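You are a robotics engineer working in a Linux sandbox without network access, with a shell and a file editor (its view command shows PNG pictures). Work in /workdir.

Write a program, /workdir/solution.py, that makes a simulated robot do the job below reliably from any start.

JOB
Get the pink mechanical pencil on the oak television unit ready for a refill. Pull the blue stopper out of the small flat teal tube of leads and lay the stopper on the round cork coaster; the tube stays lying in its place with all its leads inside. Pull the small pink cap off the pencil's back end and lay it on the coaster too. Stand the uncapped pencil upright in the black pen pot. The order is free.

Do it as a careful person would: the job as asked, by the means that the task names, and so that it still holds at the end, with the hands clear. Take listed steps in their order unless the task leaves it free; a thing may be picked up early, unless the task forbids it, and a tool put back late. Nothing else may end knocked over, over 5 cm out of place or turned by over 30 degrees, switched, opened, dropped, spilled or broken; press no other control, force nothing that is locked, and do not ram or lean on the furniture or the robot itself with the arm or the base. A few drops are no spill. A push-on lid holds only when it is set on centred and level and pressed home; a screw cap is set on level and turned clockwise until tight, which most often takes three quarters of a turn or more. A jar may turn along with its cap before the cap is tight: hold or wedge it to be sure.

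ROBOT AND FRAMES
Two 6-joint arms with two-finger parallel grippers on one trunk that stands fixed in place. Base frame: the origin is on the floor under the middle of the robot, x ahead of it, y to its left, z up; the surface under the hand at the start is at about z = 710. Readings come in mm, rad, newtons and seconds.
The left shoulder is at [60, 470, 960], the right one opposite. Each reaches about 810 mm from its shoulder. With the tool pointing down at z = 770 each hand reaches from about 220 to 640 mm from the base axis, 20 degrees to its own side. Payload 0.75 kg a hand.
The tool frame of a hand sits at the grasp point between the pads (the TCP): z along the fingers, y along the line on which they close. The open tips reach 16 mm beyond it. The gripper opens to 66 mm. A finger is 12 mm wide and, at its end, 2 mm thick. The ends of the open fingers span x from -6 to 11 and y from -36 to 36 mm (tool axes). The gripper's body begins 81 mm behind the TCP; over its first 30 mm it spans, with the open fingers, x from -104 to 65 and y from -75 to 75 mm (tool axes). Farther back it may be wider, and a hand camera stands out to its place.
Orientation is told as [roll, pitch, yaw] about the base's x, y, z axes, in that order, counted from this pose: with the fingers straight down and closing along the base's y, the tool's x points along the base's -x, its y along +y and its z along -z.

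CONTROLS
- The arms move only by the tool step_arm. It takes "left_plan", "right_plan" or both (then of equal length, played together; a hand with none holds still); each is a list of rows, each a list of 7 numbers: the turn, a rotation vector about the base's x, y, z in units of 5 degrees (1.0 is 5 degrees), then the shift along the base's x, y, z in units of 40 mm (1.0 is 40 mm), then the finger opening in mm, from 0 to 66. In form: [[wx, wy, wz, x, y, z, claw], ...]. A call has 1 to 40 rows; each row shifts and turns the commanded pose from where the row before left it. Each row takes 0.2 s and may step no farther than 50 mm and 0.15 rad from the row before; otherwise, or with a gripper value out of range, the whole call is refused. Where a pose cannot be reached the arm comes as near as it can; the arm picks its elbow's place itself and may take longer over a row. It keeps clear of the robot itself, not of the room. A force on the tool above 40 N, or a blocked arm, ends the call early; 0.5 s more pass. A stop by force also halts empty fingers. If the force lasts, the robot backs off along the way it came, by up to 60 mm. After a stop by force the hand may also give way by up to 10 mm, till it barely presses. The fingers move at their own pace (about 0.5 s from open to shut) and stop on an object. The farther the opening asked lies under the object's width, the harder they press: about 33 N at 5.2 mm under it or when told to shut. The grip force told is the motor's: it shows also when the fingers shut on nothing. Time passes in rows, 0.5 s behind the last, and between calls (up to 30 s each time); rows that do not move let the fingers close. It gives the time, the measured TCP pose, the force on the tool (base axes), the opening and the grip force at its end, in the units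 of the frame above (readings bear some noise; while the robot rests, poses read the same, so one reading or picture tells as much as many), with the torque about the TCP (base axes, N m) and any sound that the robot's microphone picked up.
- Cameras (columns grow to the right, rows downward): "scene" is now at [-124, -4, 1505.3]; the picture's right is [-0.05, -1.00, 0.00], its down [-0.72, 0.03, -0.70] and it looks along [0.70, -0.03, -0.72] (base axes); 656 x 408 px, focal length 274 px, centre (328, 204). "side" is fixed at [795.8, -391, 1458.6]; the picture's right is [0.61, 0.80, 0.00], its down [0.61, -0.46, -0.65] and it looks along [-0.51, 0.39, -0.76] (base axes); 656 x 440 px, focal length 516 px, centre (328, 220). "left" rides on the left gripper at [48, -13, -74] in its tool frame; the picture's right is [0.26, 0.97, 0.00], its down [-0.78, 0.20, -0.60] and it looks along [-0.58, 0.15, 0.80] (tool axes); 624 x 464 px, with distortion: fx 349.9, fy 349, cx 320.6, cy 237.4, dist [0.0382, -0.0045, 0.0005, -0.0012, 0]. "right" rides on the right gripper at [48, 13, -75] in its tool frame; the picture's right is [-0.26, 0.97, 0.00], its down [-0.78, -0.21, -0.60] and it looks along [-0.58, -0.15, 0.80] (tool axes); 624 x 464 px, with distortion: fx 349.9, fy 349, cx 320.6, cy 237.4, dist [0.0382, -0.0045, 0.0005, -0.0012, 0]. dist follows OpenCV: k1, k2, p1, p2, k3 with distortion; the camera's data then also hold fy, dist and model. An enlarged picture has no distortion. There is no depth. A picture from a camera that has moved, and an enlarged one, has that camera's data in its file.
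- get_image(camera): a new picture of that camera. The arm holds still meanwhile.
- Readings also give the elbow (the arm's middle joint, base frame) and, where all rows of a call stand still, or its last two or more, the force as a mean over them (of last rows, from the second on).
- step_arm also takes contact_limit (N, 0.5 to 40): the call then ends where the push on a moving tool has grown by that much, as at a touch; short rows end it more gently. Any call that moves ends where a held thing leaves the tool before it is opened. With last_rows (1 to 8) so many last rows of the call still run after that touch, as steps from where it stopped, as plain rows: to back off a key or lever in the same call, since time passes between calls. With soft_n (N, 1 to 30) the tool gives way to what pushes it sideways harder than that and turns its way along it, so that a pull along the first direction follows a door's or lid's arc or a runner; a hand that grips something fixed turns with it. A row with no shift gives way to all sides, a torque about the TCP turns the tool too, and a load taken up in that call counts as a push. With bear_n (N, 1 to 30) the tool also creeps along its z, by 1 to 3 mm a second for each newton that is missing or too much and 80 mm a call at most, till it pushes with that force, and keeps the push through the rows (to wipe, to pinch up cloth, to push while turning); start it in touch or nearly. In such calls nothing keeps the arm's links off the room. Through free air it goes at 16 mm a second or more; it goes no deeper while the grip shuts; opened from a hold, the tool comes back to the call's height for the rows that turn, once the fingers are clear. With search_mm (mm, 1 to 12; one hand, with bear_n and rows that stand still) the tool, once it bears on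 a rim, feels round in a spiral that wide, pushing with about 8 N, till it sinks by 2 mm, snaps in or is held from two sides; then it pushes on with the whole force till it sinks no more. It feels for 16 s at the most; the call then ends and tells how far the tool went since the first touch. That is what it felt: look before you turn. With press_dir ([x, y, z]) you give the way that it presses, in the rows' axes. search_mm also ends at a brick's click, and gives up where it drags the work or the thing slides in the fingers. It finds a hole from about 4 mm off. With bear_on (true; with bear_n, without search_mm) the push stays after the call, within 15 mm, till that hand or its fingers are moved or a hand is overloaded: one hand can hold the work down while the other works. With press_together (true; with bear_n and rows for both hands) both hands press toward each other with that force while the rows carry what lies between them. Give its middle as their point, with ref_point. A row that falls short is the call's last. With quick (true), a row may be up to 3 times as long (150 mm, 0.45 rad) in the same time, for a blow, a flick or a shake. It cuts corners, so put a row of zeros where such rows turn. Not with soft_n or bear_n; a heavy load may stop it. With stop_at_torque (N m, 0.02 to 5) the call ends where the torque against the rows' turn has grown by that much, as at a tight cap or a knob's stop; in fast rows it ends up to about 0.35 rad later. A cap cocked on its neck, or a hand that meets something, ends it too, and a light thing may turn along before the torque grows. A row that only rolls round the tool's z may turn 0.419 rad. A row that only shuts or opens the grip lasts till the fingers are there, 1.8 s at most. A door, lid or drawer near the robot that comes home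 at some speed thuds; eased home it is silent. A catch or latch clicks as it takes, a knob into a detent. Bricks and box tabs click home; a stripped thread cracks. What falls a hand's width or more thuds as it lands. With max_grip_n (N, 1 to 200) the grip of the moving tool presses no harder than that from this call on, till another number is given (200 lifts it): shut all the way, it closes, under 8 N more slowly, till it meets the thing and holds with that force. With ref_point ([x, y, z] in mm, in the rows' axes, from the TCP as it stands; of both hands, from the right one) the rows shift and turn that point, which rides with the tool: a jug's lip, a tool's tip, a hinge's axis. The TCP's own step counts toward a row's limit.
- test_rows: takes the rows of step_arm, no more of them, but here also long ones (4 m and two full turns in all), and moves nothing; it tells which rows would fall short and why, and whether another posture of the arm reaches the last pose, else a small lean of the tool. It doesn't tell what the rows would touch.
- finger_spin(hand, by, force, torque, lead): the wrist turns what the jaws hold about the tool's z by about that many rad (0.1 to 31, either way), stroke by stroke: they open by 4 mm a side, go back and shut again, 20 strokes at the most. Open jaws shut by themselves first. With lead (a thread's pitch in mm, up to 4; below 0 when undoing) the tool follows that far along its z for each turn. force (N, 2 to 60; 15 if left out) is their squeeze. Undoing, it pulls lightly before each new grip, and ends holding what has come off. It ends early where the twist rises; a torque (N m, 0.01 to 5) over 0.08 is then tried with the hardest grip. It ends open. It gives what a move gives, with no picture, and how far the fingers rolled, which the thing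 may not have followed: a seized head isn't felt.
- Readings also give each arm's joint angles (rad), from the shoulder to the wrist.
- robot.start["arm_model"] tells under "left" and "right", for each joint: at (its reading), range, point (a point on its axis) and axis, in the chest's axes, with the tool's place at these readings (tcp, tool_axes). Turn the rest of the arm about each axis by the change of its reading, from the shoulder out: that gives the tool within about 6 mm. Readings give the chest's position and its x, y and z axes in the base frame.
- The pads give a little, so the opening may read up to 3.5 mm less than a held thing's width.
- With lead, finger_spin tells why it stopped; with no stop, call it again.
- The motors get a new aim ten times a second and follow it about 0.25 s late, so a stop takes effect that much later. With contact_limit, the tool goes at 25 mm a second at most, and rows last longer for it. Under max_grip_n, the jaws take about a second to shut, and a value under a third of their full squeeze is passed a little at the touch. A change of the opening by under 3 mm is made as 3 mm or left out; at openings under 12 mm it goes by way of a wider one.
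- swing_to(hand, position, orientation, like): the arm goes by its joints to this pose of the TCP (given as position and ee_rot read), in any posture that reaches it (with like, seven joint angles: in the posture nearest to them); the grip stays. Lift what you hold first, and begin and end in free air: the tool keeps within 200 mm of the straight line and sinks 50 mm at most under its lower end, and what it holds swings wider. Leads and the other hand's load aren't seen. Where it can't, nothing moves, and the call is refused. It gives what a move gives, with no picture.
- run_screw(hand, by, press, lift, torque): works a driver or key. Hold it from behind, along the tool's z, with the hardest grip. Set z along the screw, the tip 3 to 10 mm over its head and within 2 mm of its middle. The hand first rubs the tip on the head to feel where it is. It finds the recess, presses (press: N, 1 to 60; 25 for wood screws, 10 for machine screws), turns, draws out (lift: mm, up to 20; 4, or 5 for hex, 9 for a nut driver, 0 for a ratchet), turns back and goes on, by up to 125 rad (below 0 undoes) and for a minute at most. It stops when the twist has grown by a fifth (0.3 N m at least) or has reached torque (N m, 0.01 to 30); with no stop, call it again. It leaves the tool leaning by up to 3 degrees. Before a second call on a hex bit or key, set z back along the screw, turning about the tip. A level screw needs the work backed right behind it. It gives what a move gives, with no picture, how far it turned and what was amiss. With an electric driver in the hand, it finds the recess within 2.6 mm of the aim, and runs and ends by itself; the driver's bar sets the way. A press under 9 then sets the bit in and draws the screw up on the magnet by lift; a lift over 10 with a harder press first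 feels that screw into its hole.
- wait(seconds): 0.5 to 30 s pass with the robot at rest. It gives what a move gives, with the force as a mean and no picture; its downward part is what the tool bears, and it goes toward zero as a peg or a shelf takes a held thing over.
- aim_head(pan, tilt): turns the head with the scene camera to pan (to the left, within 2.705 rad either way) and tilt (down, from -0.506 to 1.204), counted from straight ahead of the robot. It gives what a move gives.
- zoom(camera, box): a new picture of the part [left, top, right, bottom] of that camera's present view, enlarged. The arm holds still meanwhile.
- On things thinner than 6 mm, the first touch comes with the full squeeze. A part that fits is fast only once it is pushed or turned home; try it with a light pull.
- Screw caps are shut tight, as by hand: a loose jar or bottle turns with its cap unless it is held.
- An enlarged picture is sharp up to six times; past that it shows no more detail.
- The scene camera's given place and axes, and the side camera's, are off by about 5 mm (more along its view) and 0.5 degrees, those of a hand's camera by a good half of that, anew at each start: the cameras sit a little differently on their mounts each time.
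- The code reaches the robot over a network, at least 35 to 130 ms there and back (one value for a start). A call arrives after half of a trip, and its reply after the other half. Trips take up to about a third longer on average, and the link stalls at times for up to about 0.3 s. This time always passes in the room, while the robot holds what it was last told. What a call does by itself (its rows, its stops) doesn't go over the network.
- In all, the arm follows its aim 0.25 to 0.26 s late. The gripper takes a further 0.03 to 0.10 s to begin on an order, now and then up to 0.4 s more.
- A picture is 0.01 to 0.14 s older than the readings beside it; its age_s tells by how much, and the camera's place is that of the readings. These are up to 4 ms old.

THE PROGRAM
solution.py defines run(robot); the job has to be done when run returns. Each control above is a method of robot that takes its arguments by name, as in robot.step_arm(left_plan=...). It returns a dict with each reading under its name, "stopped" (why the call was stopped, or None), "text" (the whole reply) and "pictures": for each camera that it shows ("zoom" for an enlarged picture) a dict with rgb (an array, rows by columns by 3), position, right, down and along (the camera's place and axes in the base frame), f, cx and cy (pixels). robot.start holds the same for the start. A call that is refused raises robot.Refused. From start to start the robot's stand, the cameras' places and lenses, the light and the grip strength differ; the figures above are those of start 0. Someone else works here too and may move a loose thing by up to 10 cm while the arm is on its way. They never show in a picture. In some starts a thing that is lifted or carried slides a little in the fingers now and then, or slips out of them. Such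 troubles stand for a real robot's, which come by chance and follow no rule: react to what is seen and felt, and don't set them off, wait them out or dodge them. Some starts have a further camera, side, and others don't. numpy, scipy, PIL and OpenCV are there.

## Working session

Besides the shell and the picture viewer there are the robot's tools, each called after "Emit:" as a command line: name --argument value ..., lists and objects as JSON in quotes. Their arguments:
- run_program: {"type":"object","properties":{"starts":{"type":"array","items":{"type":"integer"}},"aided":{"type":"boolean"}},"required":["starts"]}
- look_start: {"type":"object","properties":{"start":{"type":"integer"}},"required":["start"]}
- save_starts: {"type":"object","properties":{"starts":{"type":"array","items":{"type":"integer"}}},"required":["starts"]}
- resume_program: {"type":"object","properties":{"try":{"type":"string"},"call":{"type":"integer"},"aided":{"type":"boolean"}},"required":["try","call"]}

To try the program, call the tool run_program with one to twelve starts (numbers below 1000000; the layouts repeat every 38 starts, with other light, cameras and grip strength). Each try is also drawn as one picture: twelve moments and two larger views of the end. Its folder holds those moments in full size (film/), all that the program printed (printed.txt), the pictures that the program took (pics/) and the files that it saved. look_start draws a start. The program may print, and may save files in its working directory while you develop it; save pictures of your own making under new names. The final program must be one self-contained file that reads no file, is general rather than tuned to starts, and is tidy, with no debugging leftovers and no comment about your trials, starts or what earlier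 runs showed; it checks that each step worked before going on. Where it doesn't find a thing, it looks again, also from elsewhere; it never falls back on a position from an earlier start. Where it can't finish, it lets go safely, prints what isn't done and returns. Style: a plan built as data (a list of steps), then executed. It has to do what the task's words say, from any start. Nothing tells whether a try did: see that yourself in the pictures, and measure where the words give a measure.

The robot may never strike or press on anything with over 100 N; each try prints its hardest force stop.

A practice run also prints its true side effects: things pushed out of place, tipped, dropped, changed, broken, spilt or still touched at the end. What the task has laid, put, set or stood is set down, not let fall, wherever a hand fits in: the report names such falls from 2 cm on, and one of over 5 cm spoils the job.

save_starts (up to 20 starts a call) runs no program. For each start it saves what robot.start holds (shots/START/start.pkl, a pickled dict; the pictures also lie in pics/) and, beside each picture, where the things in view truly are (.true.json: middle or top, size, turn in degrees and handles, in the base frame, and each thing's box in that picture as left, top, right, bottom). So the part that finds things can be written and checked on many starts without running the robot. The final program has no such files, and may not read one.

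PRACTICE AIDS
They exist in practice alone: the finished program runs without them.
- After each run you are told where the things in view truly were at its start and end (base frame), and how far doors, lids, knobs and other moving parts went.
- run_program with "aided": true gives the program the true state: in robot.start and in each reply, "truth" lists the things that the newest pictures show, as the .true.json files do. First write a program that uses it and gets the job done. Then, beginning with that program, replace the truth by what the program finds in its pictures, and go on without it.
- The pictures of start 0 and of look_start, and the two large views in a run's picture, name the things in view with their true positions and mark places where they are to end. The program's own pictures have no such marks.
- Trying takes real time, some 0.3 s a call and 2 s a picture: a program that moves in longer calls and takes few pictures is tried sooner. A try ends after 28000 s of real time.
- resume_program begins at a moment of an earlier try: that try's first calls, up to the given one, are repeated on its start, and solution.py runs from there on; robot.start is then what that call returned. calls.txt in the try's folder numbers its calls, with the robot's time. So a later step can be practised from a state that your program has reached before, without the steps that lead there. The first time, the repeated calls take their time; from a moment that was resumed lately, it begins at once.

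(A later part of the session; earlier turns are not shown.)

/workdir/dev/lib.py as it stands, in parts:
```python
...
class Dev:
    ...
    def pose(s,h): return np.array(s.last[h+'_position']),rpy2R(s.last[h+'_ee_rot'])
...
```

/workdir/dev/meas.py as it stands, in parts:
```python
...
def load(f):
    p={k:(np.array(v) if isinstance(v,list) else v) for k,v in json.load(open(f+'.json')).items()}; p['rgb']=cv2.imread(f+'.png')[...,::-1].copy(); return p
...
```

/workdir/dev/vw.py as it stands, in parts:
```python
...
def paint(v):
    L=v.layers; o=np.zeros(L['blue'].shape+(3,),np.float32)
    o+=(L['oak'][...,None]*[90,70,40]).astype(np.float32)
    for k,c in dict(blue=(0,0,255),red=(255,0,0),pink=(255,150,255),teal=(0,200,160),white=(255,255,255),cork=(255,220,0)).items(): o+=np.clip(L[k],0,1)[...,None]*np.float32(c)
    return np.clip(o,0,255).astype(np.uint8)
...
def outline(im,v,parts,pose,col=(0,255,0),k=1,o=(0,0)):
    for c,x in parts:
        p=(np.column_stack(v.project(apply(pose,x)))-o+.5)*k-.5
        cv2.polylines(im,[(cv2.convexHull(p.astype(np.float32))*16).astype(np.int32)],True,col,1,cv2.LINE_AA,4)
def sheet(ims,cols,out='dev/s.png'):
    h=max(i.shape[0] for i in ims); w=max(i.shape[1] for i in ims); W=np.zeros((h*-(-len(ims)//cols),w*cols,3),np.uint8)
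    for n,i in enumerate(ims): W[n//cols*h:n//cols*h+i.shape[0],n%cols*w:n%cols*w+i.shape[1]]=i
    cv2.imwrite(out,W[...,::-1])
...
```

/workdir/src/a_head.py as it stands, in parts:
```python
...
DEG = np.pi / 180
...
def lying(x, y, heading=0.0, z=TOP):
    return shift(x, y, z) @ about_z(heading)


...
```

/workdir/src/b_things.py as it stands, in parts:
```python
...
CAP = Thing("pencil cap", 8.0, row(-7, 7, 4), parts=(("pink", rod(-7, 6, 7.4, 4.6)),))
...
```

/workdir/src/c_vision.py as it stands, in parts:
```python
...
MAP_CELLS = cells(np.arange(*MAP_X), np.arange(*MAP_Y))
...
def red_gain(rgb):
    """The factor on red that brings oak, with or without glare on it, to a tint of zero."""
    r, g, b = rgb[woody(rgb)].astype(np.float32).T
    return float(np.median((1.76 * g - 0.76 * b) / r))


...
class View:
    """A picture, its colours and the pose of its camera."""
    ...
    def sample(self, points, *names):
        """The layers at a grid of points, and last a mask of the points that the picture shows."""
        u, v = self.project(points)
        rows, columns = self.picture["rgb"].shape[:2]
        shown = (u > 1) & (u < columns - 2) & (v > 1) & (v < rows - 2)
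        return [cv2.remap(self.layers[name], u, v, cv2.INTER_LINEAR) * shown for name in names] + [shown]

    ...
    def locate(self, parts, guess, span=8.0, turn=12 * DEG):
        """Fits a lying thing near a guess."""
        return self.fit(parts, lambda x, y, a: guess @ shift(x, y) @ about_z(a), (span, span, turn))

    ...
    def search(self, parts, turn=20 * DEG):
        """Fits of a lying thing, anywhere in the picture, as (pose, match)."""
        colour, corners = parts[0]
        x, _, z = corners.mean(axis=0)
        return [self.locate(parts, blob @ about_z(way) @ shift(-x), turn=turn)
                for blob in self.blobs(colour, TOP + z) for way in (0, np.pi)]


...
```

```bash
cd /workdir; cat dev/plan.py dev/k.sh dev/r.sh dev/mv.py dev/sv.py dev/vw.py; ls runs | tail -20
```

```text
import sys,pickle,time,glob
exec(''.join(open(f).read()+'\n' for f in sorted(glob.glob('src/[a-f]_*.py'))))
np.set_printoptions(linewidth=200,suppress=True,precision=2)
class R: start=pickle.load(open('shots/0/start.pkl','rb'))
def xyh(p): return '(%.0f,%.0f,%.0f°)'%(*p[:2,3],heading_of(p)/DEG)
def gs(g): return '[x%.0f f%.0f l%.0f]'%(g[0,3],heading_of(g)/DEG,np.arcsin(g[2,0])/DEG)
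def layout(o):
    J=Job(R); J.poses={TUBE:lying(416+o[0],120+o[1],np.pi),PENCIL:lying(470+o[0],-63+o[1],-np.pi/2),COASTER:lying(560+o[0],50+o[1]),POT:lying(590+o[0],-150+o[1])}
    J.capped={TUBE:True,PENCIL:True}; J.out=[]
    def put(arm,tips): T=arm.tool_at(arm.joints_to(tips)[0]); arm.read_tool=lambda:T
    def take(arm,thing,grip,held):
        q=arm.joints_to(J.poses[thing]@grip)[0]; J.out.append('take %s %s %s %s q%s'%(arm.side[0],thing.name,xyh(J.poses[thing]),gs(grip),q[1:]))
        J.worst=max(J.worst,strain(q[None])[0])
        if thing is TUBE and J.tube_home is None: J.tube_home=J.poses[TUBE]
        put(arm,J.poses[thing]@grip); arm.load=Load(thing,held,J.poses[thing])
    def set_down(arm,spot):
        thing,held=arm.load.thing,arm.load.held
        q=arm.joints_to(spot@held)[0]; J.out.append('   lay %s %s q%s'%(thing.name,xyh(spot),q[1:])+(' above %s'%arm.joints_to(shift(z=118)@spot@held)[0][1:] if spot[2,0]>.5 else '')); J.poses[thing]=spot; J.worst=max(J.worst,strain(q[None])[0]); arm.load=None
    def pull(body):
        p=J.poses[body]; J.out.append('   pull %.2f %.2f'%(J.left.along_reach(p),J.right.along_reach(p)))
        if body is TUBE: put(J.left,shift(*-30*p[:3,0])@J.left.tips)
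        else: put(J.right,shift(*25*p[:3,0])@J.right.tips)
    def survey():
        for b,c in CAP_OF.items():
            if J.capped[b]: J.poses[c]=J.poses[b]@shift(b.seat)
    J.worst=0; J.take,J.set_down,J.pull_apart,J.survey=take,set_down,pull,survey; J.release=J.park=J.travel=J.check_held=J.check_unmoved=J.clear_hands=lambda *a:0
    return J
def sim(J):
    global print
    J.survey(); p=print; print=lambda s:J.out.append('TROUBLE '+s)
    execute(PLAN,J); print=p
    return all(s.holds(J) for s in PLAN)
if __name__=='__main__':
  for o in ((0,0),(50,50),(100,0),(50,0)):
    J=layout(o); t=time.time(); ok=sim(J); print(o,ok,'%.1fs'%(time.time()-t),'worst %.1f'%J.worst); print('\n'.join(J.out))
#!/bin/bash
# key lines of a trace
grep -E "TAKE|SET|PULL|TROUBLE|TEXT|LOOK|real" runs/$1/trace.txt | grep -v "TEXT stopped" | cut -c1-${2:-130}
#!/bin/bash
# calls a..b of a trace
awk -v a=$2 -v b=$3 '{n=substr($1,2)+0} n>=a && n<=b' runs/$1/trace.txt | sed -E "s/\('other'.*\)//; s/  +/ /g" | cut -c1-${4:-170}
exec(open('dev/vw.py').read().split("if __name__")[0])
# usage: cols scale  run:call[p] ...
ims=[]; k=float(sys.argv[2]); C={}
for a in sys.argv[3:]:
    r,n=a.split(':'); f=glob.glob('runs/*%s/views.pkl'%r.replace('_','_start'))[0]
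    if f not in C: C[f]=pickle.load(open(f,'rb'))
    e=[e for e in C[f] if e['n']==int(n.rstrip('pc')) and e['kind']=='hand'][0]; v=mk(e)
    im=paint(v) if 'p' in n else e['picture']['rgb']; o=np.zeros(2)
    if 'c' in n: o=np.array([170,110]); im=im[110:390,170:470]
    im=cv2.resize(im,None,fx=k,fy=k,interpolation=cv2.INTER_AREA if k<1 else cv2.INTER_CUBIC)
    outline(im,v,e['parts'],e['found'][0],k=k,o=o); ims.append(label(im,a))
sheet(ims,int(sys.argv[1]))
exec(open('dev/vw.py').read().split("if __name__")[0])
# usage: cols scale run:call:view:x:y:halfsize ...   crop of a survey view round a map point, raw and painted
ims=[]; k=float(sys.argv[2]); C={}
for a in sys.argv[3:]:
    r,n,x,y,h=a.split(':'); h=int(h); f=glob.glob('runs/*%s/views.pkl'%r.replace('_','_start'))[0]
    if f not in C: C[f]=pickle.load(open(f,'rb'))
    es=[e for e in C[f] if e['n']==int(n) and e['kind']=='scene']; g=red_gain(np.vstack([e['picture']['rgb'] for e in es]))
    vs=[View(e['picture'],g) for e in es]; P=(float(x),float(y),TOP)
    v=min(vs,key=lambda v:np.abs((np.array(v.project(P))-(328,204))/(328,204)).max()); u,w=(int(t) for t in v.project(P))
    for im in (v.picture['rgb'],paint(v)):
        im=cv2.copyMakeBorder(im,h,h,h,h,0)[w:w+2*h,u:u+2*h]; ims.append(label(cv2.resize(im,None,fx=k,fy=k,interpolation=cv2.INTER_CUBIC),a))
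sheet(ims,int(sys.argv[1]))
import sys,pickle,glob
exec(''.join(open(f).read()+'\n' for f in sorted(glob.glob('src/[a-f]_*.py'))))
np.set_printoptions(linewidth=200,suppress=True,precision=1)
def paint(v):
    L=v.layers; o=np.zeros(L['blue'].shape+(3,),np.float32)
    o+=(L['oak'][...,None]*[90,70,40]).astype(np.float32)
    for k,c in dict(blue=(0,0,255),red=(255,0,0),pink=(255,150,255),teal=(0,200,160),white=(255,255,255),cork=(255,220,0)).items(): o+=np.clip(L[k],0,1)[...,None]*np.float32(c)
    return np.clip(o,0,255).astype(np.uint8)
def mk(e):
    v=View(e['picture'],e.get('gain') or red_gain(e['picture']['rgb'])); v.pose=e['pose'].copy(); return v
def outline(im,v,parts,pose,col=(0,255,0),k=1,o=(0,0)):
    for c,x in parts:
        p=(np.column_stack(v.project(apply(pose,x)))-o+.5)*k-.5
        cv2.polylines(im,[(cv2.convexHull(p.astype(np.float32))*16).astype(np.int32)],True,col,1,cv2.LINE_AA,4)
def sheet(ims,cols,out='dev/s.png'):
    h=max(i.shape[0] for i in ims); w=max(i.shape[1] for i in ims); W=np.zeros((h*-(-len(ims)//cols),w*cols,3),np.uint8)
    for n,i in enumerate(ims): W[n//cols*h:n//cols*h+i.shape[0],n%cols*w:n%cols*w+i.shape[1]]=i
    cv2.imwrite(out,W[...,::-1])
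def label(im,t): cv2.putText(im,t,(3,12),0,.4,(255,255,0),1); return im
if __name__=='__main__':
    V=pickle.load(open(glob.glob('runs/%s/views.pkl'%sys.argv[1])[0],'rb')); ims=[]; k=float(sys.argv[3])
    for a in sys.argv[4:]:
        e=[e for e in V if e['n']==int(a.rstrip('p')) and e['kind']=='hand'][0]; v=mk(e)
        im=cv2.resize(paint(v) if a.endswith('p') else e['picture']['rgb'],None,fx=k,fy=k,interpolation=cv2.INTER_AREA)
        outline(im,v,e['parts'],e['found'][0],k=k); ims.append(label(im,a))
    sheet(ims,int(sys.argv[2]))
007_start8
008_start11
008_start13
008_start28
008_start3
008_start31
008_start34
008_start6
008_start7
009_start0
010_start0
010_start2
010_start4
010_start6
011_start40
011_start41
011_start42
011_start43
011_start44
011_start45
```

View /workdir/start0/pics/000_side.png

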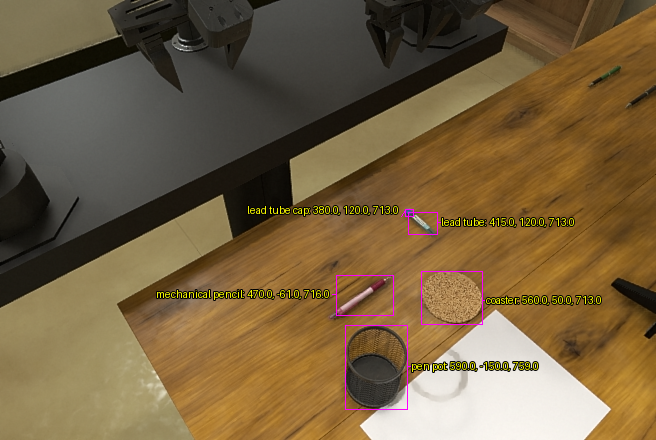

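```bash
cd /workdir; python3 dev/plan.py; dev/k.sh 011_start42; cat runs/011_start42/printed.txt | tail -20
```

```text
(0, 0) True 18.8s worst 0.3
take l lead tube (416,120,180°) [x12 f0 l12] q[ 1.13  1.03 -0.15  1.14 -0.65]
   lay lead tube (416,120,-140°) q[ 1.07  1.17 -0.25  0.96 -1.25]
take l lead tube (416,120,-140°) [x-24 f0 l28] q[ 1.18  1.01 -0.5   1.18 -0.98]
take r lead tube (416,120,-140°) [x39 f180 l34] q[ 1.24  0.92 -0.52  0.48 -2.31]
   pull 0.10 0.95
   lay stopper (400,60,-150°) q[ 1.19  1.03 -0.69  0.51 -2.01]
take l stopper (400,60,-150°) [x0 f180 l34] q[1.2  1.01 0.68 1.09 1.13]
   lay stopper (551,50,165°) q[1.23 0.93 0.6  0.54 2.15]
take l lead tube (439,139,-140°) [x12 f0 l12] q[ 1.08  1.13 -0.25  0.99 -1.2 ]
   lay lead tube (416,120,180°) q[ 1.13  1.03 -0.15  1.14 -0.65]
take r pencil (470,-63,-90°) [x-25 f180 l21] q[1.2  0.92 0.39 0.81 2.04]
   lay pencil (440,-53,-90°) q[1.15 1.03 0.4  0.74 2.07]
take l pencil (440,-53,-90°) [x-28 f0 l34] q[ 1.22  0.97 -0.73  0.64 -1.82]
take r pencil (440,-53,-90°) [x70 f180 l21] q[0.99 1.38 0.53 0.62 1.77]
   pull 0.81 0.74
   lay pencil cap (380,-80,-90°) q[0.94 1.48 0.55 0.52 1.89]
take l pencil cap (380,-80,-90°) [x0 f0 l34] q[ 1.23  0.96 -0.67  0.57 -1.99]
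   lay pencil cap (551,77,-75°) q[ 1.22  0.95 -0.7   0.65 -1.87]
take r pencil (440,-53,-90°) [x42 f180 l34] q[1.02 1.41 0.99 0.59 1.34]
   lay pencil (595,-151,-15°) q[ 1.05  1.12 -1.26  0.86  1.89] above [ 0.85  1.06 -1.07  0.96  1.59]
(50, 50) True 17.3s worst 2.0
take l lead tube (466,170,180°) [x12 f0 l12] q[ 1.16  0.97 -0.13  1.19 -0.54]
   lay lead tube (446,140,-140°) q[ 1.1   1.1  -0.24  1.01 -1.2 ]
take l lead tube (446,140,-140°) [x-24 f0 l21] q[ 1.18  0.96 -0.37  1.16 -1.03]
take r lead tube (446,140,-140°) [x39 f0 l-50] q[ 1.31  0.92 -1.31  0.33  1.58]
   pull 0.16 0.95
   lay stopper (440,80,-150°) q[ 1.28  0.98 -1.36  0.44  1.74]
take l stopper (440,80,-150°) [x0 f180 l34] q[1.21 0.99 0.7  1.05 1.2 ]
   lay stopper (601,100,165°) q[1.24 0.91 0.49 0.49 2.35]
take l lead tube (469,159,-140°) [x12 f0 l12] q[ 1.12  1.05 -0.23  1.04 -1.16]
   lay lead tube (466,170,180°) q[ 1.16  0.97 -0.13  1.19 -0.54]
take l pencil (520,-13,-90°) [x-25 f-168 l-43] q[ 1.27  0.94 -1.    0.57  1.5 ]
   lay pencil (480,-33,-80°) q[ 1.21  1.06 -1.1   0.51  1.59]
take l pencil (480,-33,-80°) [x-28 f0 l34] q[ 1.21  0.98 -0.7   0.57 -1.95]
take r pencil (480,-33,-80°) [x70 f180 l34] q[1.17 1.07 0.78 0.85 1.38]
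   pull 0.87 0.59
   lay pencil cap (420,-40,-90°) q[1.06 1.33 0.95 0.55 1.49]
take l pencil cap (420,-40,-90°) [x0 f0 l34] q[ 1.21  0.99 -0.73  0.61 -1.85]
   lay pencil cap (592,127,-60°) q[ 1.19  1.01 -0.66  0.52 -2.05]
take r pencil (480,-33,-80°) [x42 f180 l28] q[1.2  0.97 0.6  0.86 1.6 ]
   lay pencil (645,-100,0°) q[ 1.17  0.94 -1.45  0.66  1.83] above [ 0.97  0.9  -1.17  0.72  1.47]
(100, 0) True 15.4s worst 6.0
take l lead tube (516,120,180°) [x-12 f180 l34] q[1.11 1.22 0.88 0.55 1.64]
   lay lead tube (432,128,-135°) q[1.16 1.09 0.66 1.1  1.02]
take l lead tube (432,128,-135°) [x-24 f0 l28] q[ 1.18  1.01 -0.51  1.15 -1.02]
take r lead tube (432,128,-135°) [x39 f180 l34] q[ 1.28  0.85 -0.37  0.47 -2.56]
   pull 0.04 0.97
   lay stopper (420,40,-165°) q[ 1.23  0.95 -0.73  0.68 -1.79]
take l stopper (420,40,-165°) [x0 f0 l-43] q[ 1.21  1.05  0.95  0.97 -1.99]
   lay stopper (633,68,150°) q[ 1.33  0.77  0.26  0.3  -0.33]
take l lead tube (453,149,-135°) [x-12 f180 l34] q[1.15 1.12 0.69 1.07 1.05]
   lay lead tube (516,120,180°) q[1.11 1.22 0.88 0.55 1.64]
take r pencil (570,-63,-90°) [x12 f156 l34] q[1.25 0.91 0.63 0.57 2.07]
   lay pencil (464,-64,-75°) q[1.18 1.06 0.77 0.87 1.37]
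take l pencil (464,-64,-75°) [x-28 f0 l34] q[ 1.22  0.96 -0.59  0.49 -2.19]
take r pencil (464,-64,-75°) [x70 f180 l21] q[1.12 1.1  0.47 0.88 1.55]
   pull 0.93 0.50
   lay pencil cap (400,-80,-90°) q[0.98 1.41 0.52 0.57 1.89]
take l pencil cap (400,-80,-90°) [x0 f180 l-50] q[ 1.25  1.04 -1.38  0.54  1.86]
   lay pencil cap (660,86,-45°) q[ 1.37  0.76 -0.93  0.27  1.1 ]
take r pencil (464,-64,-75°) [x42 f180 l21] q[1.14 1.05 0.46 0.88 1.61]
   lay pencil (695,-150,0°) q[ 1.22  0.93 -1.77  0.6   2.07] above [ 1.    0.93 -1.45  0.59  1.68]
(50, 0) True 17.4s worst 1.1
take l lead tube (466,120,180°) [x-12 f180 l28] q[1.03 1.35 0.73 0.55 1.71]
   lay lead tube (436,110,-140°) q[1.15 1.06 0.57 1.04 1.18]
take l lead tube (436,110,-140°) [x-24 f0 l21] q[ 1.21  0.91 -0.38  1.17 -1.09]
take r lead tube (436,110,-140°) [x39 f180 l34] q[ 1.24  0.92 -0.49  0.47 -2.38]
   pull 0.11 0.96
   lay stopper (420,40,-165°) q[ 1.23  0.95 -0.73  0.68 -1.79]
take l stopper (420,40,-165°) [x0 f-90 l-50] q[ 1.05  1.56 -2.03  0.5   2.49]
   lay stopper (601,59,-150°) q[ 1.29  0.93 -1.29  0.4   1.62]
take l lead tube (459,129,-140°) [x-12 f180 l28] q[1.15 1.07 0.59 1.01 1.22]
   lay lead tube (466,120,180°) q[1.03 1.35 0.73 0.55 1.71]
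take r pencil (520,-63,-90°) [x-25 f168 l34] q[1.23 0.95 0.7  0.62 1.89]
   lay pencil (464,-64,-75°) q[1.22 0.98 0.75 0.87 1.46]
take l pencil (464,-64,-75°) [x-28 f0 l34] q[ 1.22  0.96 -0.59  0.49 -2.19]
take r pencil (464,-64,-75°) [x70 f180 l12] q[1.12 1.05 0.25 0.92 1.75]
   pull 0.93 0.50
   lay pencil cap (400,-80,-90°) q[1.01 1.3  0.23 0.7  2.19]
take l pencil cap (400,-80,-90°) [x0 f180 l-50] q[ 1.25  1.04 -1.38  0.54  1.86]
   lay pencil cap (610,86,-60°) q[ 1.28  0.96 -1.33  0.44  1.69]
take r pencil (464,-64,-75°) [x42 f180 l34] q[1.16 1.11 0.78 0.88 1.3 ]
   lay pencil (645,-150,0°) q[ 1.06  1.1  -1.37  0.55  1.75] above [ 0.86  1.04 -1.02  0.65  1.33]
#7 LOOK left (380, 110, 0)
#13 LOOK right (380, 110, 0)
#23 TAKE left lead tube (436.4,124.6,710.0,-179.7°) x12 f0 l12 [-71. 114. 101. -19. 114. -57.]
#47 SET left lead tube (436.4,124.6,710.0,-139.7°) [ -69.  106.  117.  -29.   94. -117.]
#58 TAKE left lead tube (437.4,125.1,710.0,-139.5°) x-24 f0 l28 [-52. 119. 100. -53. 117. -91.]
#75 TAKE right lead tube (436.6,124.4,710.0,-139.2°) x39 f180 l34 [ 110.  126.   88.  -46.   50. -237.]
#93 PULL lead tube 0.11 0.96
#114 TROUBLE stopped in row 1 (left hand): the arm was blocked; the commanded pose is now the measured one
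#129 TAKE left lead tube (443.5,126.6,710.0,-136.3°) x-24 f0 l28 [-50. 117. 104. -55. 113. -93.]
#146 TAKE right lead tube (443.1,126.3,710.0,-136.1°) x39 f180 l34 [ 109.  126.   90.  -42.   46. -246.]
#164 PULL lead tube 0.07 0.97
#186 TROUBLE stopped in row 1 (left hand): the arm was blocked; the commanded pose is now the measured one
#201 TAKE left lead tube (449.8,130.5,710.0,-133.4°) x-24 f0 l28 [-49. 116. 106. -56. 110. -95.]
#218 TAKE right lead tube (449.3,130.2,710.0,-132.6°) x39 f180 l34 [ 107.  127.   87.  -32.   45. -262.]
#236 PULL lead tube 0.02 0.99
#258 TROUBLE stopped in row 1 (left hand): the arm was blocked; the commanded pose is now the measured one
#273 TAKE left lead tube (454.4,134.2,710.0,-130.2°) x12 f0 l21 [ -59.  109.  116.  -48.   96. -112.]
#294 SET left lead tube (434.4,124.2,710.0,-140.2°) [ -63.  110.  114.  -45.  101. -101.]
#305 TAKE left lead tube (434.5,123.8,710.0,-140.4°) x-24 f0 l28 [-52. 118. 102. -54. 115. -89.]
#322 TAKE right lead tube (434.4,124.0,710.0,-140.0°) x39 f180 l34 [ 112.  125.   91.  -52.   49. -228.]
#340 PULL lead tube 0.13 0.95
#362 TROUBLE stopped in row 1 (left hand): the arm was blocked; the commanded pose is now the measured one
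#377 TAKE left lead tube (442.2,128.1,710.0,-137.5°) x12 f0 l12 [ -67.  107.  118.  -29.   93. -119.]
#401 SET left lead tube (435.8,124.6,710.0,-179.8°) [-71. 113. 104. -19. 112. -57.]
#412 TAKE right pencil (487.1,-62.0,710.0,-89.6°) x-25 f180 l21 [ 70. 120.  92.  38.  82. 206.]
#434 SET right pencil (457.1,-52.0,710.0,-89.6°) [ 76. 115. 104.  40.  75. 208.]
#446 TAKE left pencil (455.9,-53.2,710.0,-90.0°) x-28 f0 l34 [ -77.  122.   97.  -75.   61. -176.]
#464 TAKE right pencil (455.6,-53.7,710.0,-90.3°) x70 f180 l21 [ 61.  98. 141.  54.  62. 178.]
#482 PULL pencil 0.81 0.72
#488 TEXT heard: pop
#500 SET right pencil cap (400.0,-80.0,710.0,-90.0°) [ 76.  94. 148.  54.  53. 190.]
#511 TAKE left pencil cap (400.4,-81.8,710.0,-88.6°) x0 f0 l34 [ -92.  123.   95.  -68.   53. -196.]
#541 SET left pencil cap (579.0,54.0,716.0,-60.0°) [ -61.  122.   94.  -55.   47. -223.]
#554 TAKE right pencil (456.4,-55.7,710.0,-86.3°) x42 f180 l34 [ 56. 104. 138.  95.  66. 134.]
#598 SET right pencil (613.1,-149.4,779.0,-15.0°) [  79.  106.  111. -126.   85.  191.]
#615 real 2542 s, cpu 59
Trying to pull the stopper out of the tube: stopped in row 1 (left hand): the arm was blocked; the commanded pose is now the measured one
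Trying to pull the stopper out of the tube: stopped in row 1 (left hand): the arm was blocked; the commanded pose is now the measured one
Trying to pull the stopper out of the tube: stopped in row 1 (left hand): the arm was blocked; the commanded pose is now the measured one
Trying to pull the stopper out of the tube: stopped in row 1 (left hand): the arm was blocked; the commanded pose is now the measured one
Not done, or not seen to be done: pull the stopper out of the tube; lay the stopper on the coaster
```

```bash
cd /workdir; cp -r src /tmp/src_v2; grep -E "SURVEY|TRUTH" runs/011_start44/trace.txt | tail -8 | cut -c1-260; echo; grep -E "SURVEY|TRUTH" runs/011_start45/trace.txt | sed -n 11,16p | cut -c1-260
cat > dev/caps.py <<'E'
exec(open('dev/vw.py').read().split("if __name__")[0])
for a in sys.argv[1:]:
    r,n=a.split(':'); V=pickle.load(open(glob.glob('runs/*%s/views.pkl'%r.replace('_','_start'))[0],'rb'))
    es=[e for e in V if e['n']==int(n) and e['kind']=='scene']; g=red_gain(np.vstack([e['picture']['rgb'] for e in es]))
    for i,e in enumerate(es):
        v=View(e['picture'],g)
        layer,_=v.sample(MAP_CELLS+(0,0,4.6),'pink'); mask=(layer>.3).astype(np.uint8)
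        c,l=cv2.connectedComponents(cv2.morphologyEx(mask,cv2.MORPH_CLOSE,np.ones((5,5),np.uint8))); s=np.bincount(l[mask>0],minlength=c)
        out=[]
        for k in np.argsort(-s)[:10]:
            if s[k]>=12:
                p=MAP_CELLS[l==k].mean(0); pose,m=v.locate(CAP.parts,lying(*p[:2]),turn=90*DEG); out.append('%d@(%.0f,%.0f)m%.2f'%(s[k],*pose[:2,3],m))
        print(a,i,*out)
E
python3 dev/caps.py 011_44:386 011_45:310 011_45:326
```

```text
#426 SURVEY coaster(649.0,49.0,710.0,0.0°) pen pot(677.0,-148.0,710.0,0.0°) lead tube(512.1,116.1,710.0,179.5°) stopper(620.3,63.9,716.0,-155.2°) pencil(465.7,-69.1,710.0,-74.7°) pencil cap(276.1,40.5,710.0,-172.1°) []
#426 TRUTH lead tube(514,118,713 y-90 t90) pencil(471,-64,715 y16 t90) pen pot(690,-150,759 y-90 t0) pencil cap(402,-98,714 y23 t90) lead(515,115,712 y-91 t90)
#446 SURVEY coaster(649.0,49.0,710.0,0.0°) pen pot(677.0,-148.0,710.0,0.0°) lead tube(512.2,116.1,710.0,179.3°) stopper(620.3,64.0,716.0,-155.7°) pencil(465.7,-69.1,710.0,-74.7°) pencil cap(277.1,40.7,710.0,7.5°) []
#446 TRUTH lead tube(514,118,713 y-90 t90) pencil(471,-64,715 y16 t90) pen pot(690,-150,759 y-90 t0) pencil cap(402,-98,714 y23 t90) lead(511,118,712 y-91 t90)
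#466 SURVEY coaster(649.0,49.0,710.0,0.0°) pen pot(677.0,-148.0,710.0,0.0°) lead tube(512.1,116.1,710.0,179.3°) stopper(620.3,64.0,716.0,-155.7°) pencil(465.8,-69.1,710.0,-74.7°) pencil cap(277.0,40.7,710.0,7.5°) []
#466 TRUTH lead tube(514,118,713 y-90 t90) pencil(471,-64,715 y16 t90) pen pot(690,-150,759 y-90 t0) pencil cap(402,-98,714 y23 t90) lead(511,118,712 y-91 t90)
#527 SURVEY coaster(649.0,49.0,710.0,0.0°) pen pot(677.0,-148.0,710.0,0.0°) pencil(682.3,-148.0,779.0,0.0°) lead tube(512.2,116.1,710.0,179.4°) stopper(620.3,64.0,716.0,-155.7°) pencil cap(279.5,41.0,710.0,8.9°) []
#527 TRUTH lead tube(514,118,713 y-90 t90) pencil(691,-147,764 y84 t35) pen pot(690,-150,759 y-90 t0) pencil cap(402,-98,714 y23 t90) lead(511,118,712 y-91 t90)

#243 SURVEY coaster(599.0,46.0,710.0,0.0°) pen pot(629.0,-153.0,710.0,0.0°) lead tube(460.9,116.1,710.0,179.8°) stopper(580.5,53.2,716.0,-152.4°) pencil(432.1,-64.5,710.0,-75.3°) pencil cap(449.8,-131.7,710.0,-75.3°) ['pencil']
#243 TRUTH lead tube(465,120,713 y-90 t90) pencil(440,-56,716 y14 t90) pen pot(640,-150,759 y-90 t0) pencil cap(458,-126,715 y14 t90) lead(464,117,712 y-90 t90)
#310 SURVEY coaster(599.0,46.0,710.0,0.0°) pen pot(629.0,-153.0,710.0,0.0°) lead tube(461.1,116.2,710.0,-180.0°) stopper(580.5,53.2,716.0,-152.4°) pencil(432.5,-67.9,710.0,-75.7°) pencil cap(406.5,-13.0,710.0,3.2°) []
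#310 TRUTH lead tube(465,120,713 y-90 t90) pencil(440,-59,716 y14 t90) pen pot(640,-150,759 y-90 t0) pencil cap(388,-98,714 y163 t90)
#326 SURVEY coaster(599.0,46.0,710.0,0.0°) pen pot(629.0,-153.0,710.0,0.0°) lead tube(460.8,116.2,710.0,179.9°) stopper(580.5,53.2,716.0,-152.4°) pencil(432.5,-67.9,710.0,-75.7°) pencil cap(405.4,-15.2,710.0,-177.7°) []
#326 TRUTH lead tube(465,120,713 y-90 t90) pencil(440,-59,716 y14 t90) pen pot(640,-150,759 y-90 t0) pencil cap(388,-98,714 y163 t90) lead(464,117,712 y-90 t90)
011_44:386 0 499@(277,41)m0.59 42@(452,-32)m0.03
011_44:386 1 817@(475,-98)m1.01 90@(396,-98)m0.57 82@(302,29)m0.25 56@(457,-30)m0.14
011_44:386 2 15@(454,-27)m0.90
011_44:386 3 362@(476,-108)m1.09
011_45:310 0 552@(435,-78)m1.01 47@(423,-25)m0.10
011_45:310 1 812@(435,-78)m1.01 88@(379,-101)m0.55 40@(422,-29)m0.11
011_45:310 2 796@(435,-75)m1.01 34@(418,-27)m0.79
011_45:310 3 806@(435,-77)m1.00
011_45:326 0 557@(435,-75)m1.01 50@(422,-27)m0.11
011_45:326 1 811@(435,-75)m1.01 89@(379,-101)m0.56 39@(423,-26)m0.09
011_45:326 2 796@(435,-79)m1.01 39@(418,-32)m0.71
011_45:326 3 809@(435,-77)m1.01
```

```bash
cd /workdir; cat > /tmp/v.py <<'E'
exec(open('dev/vw.py').read().split("if __name__")[0])
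ims=[]
for a,i in (('011_45:310',2),('011_44:386',0)):
    r,n=a.split(':'); V=pickle.load(open(glob.glob('runs/*%s/views.pkl'%r.replace('_','_start'))[0],'rb'))
    es=[e for e in V if e['n']==int(n) and e['kind']=='scene']; g=red_gain(np.vstack([e['picture']['rgb'] for e in es]))
    v=View(es[i]['picture'],g); p=paint(v)
    for pose,m in v.search(CAP.parts,90*DEG): outline(p,v,CAP.parts,pose); print(a,pose[:2,3],m)
    ims+=[v.picture['rgb'],p]
sheet(ims,2)
E
python3 /tmp/v.py
```

```text
011_45:310 [435.4 -79.1] 1.0051369971361377
011_45:310 [435.6 -77.5] 1.005924886862927
011_45:310 [406.5 -13. ] 0.7857743624692802
011_45:310 [417. -22.] 0.676880282176302
011_44:386 [276.1  40.7] 0.5943673326435256
011_44:386 [277.1  40.7] 0.5956186438633443
011_44:386 [455.7 -32.8] 0.03812852222970032
011_44:386 [451.5 -34.7] 0.033439312804420376
```

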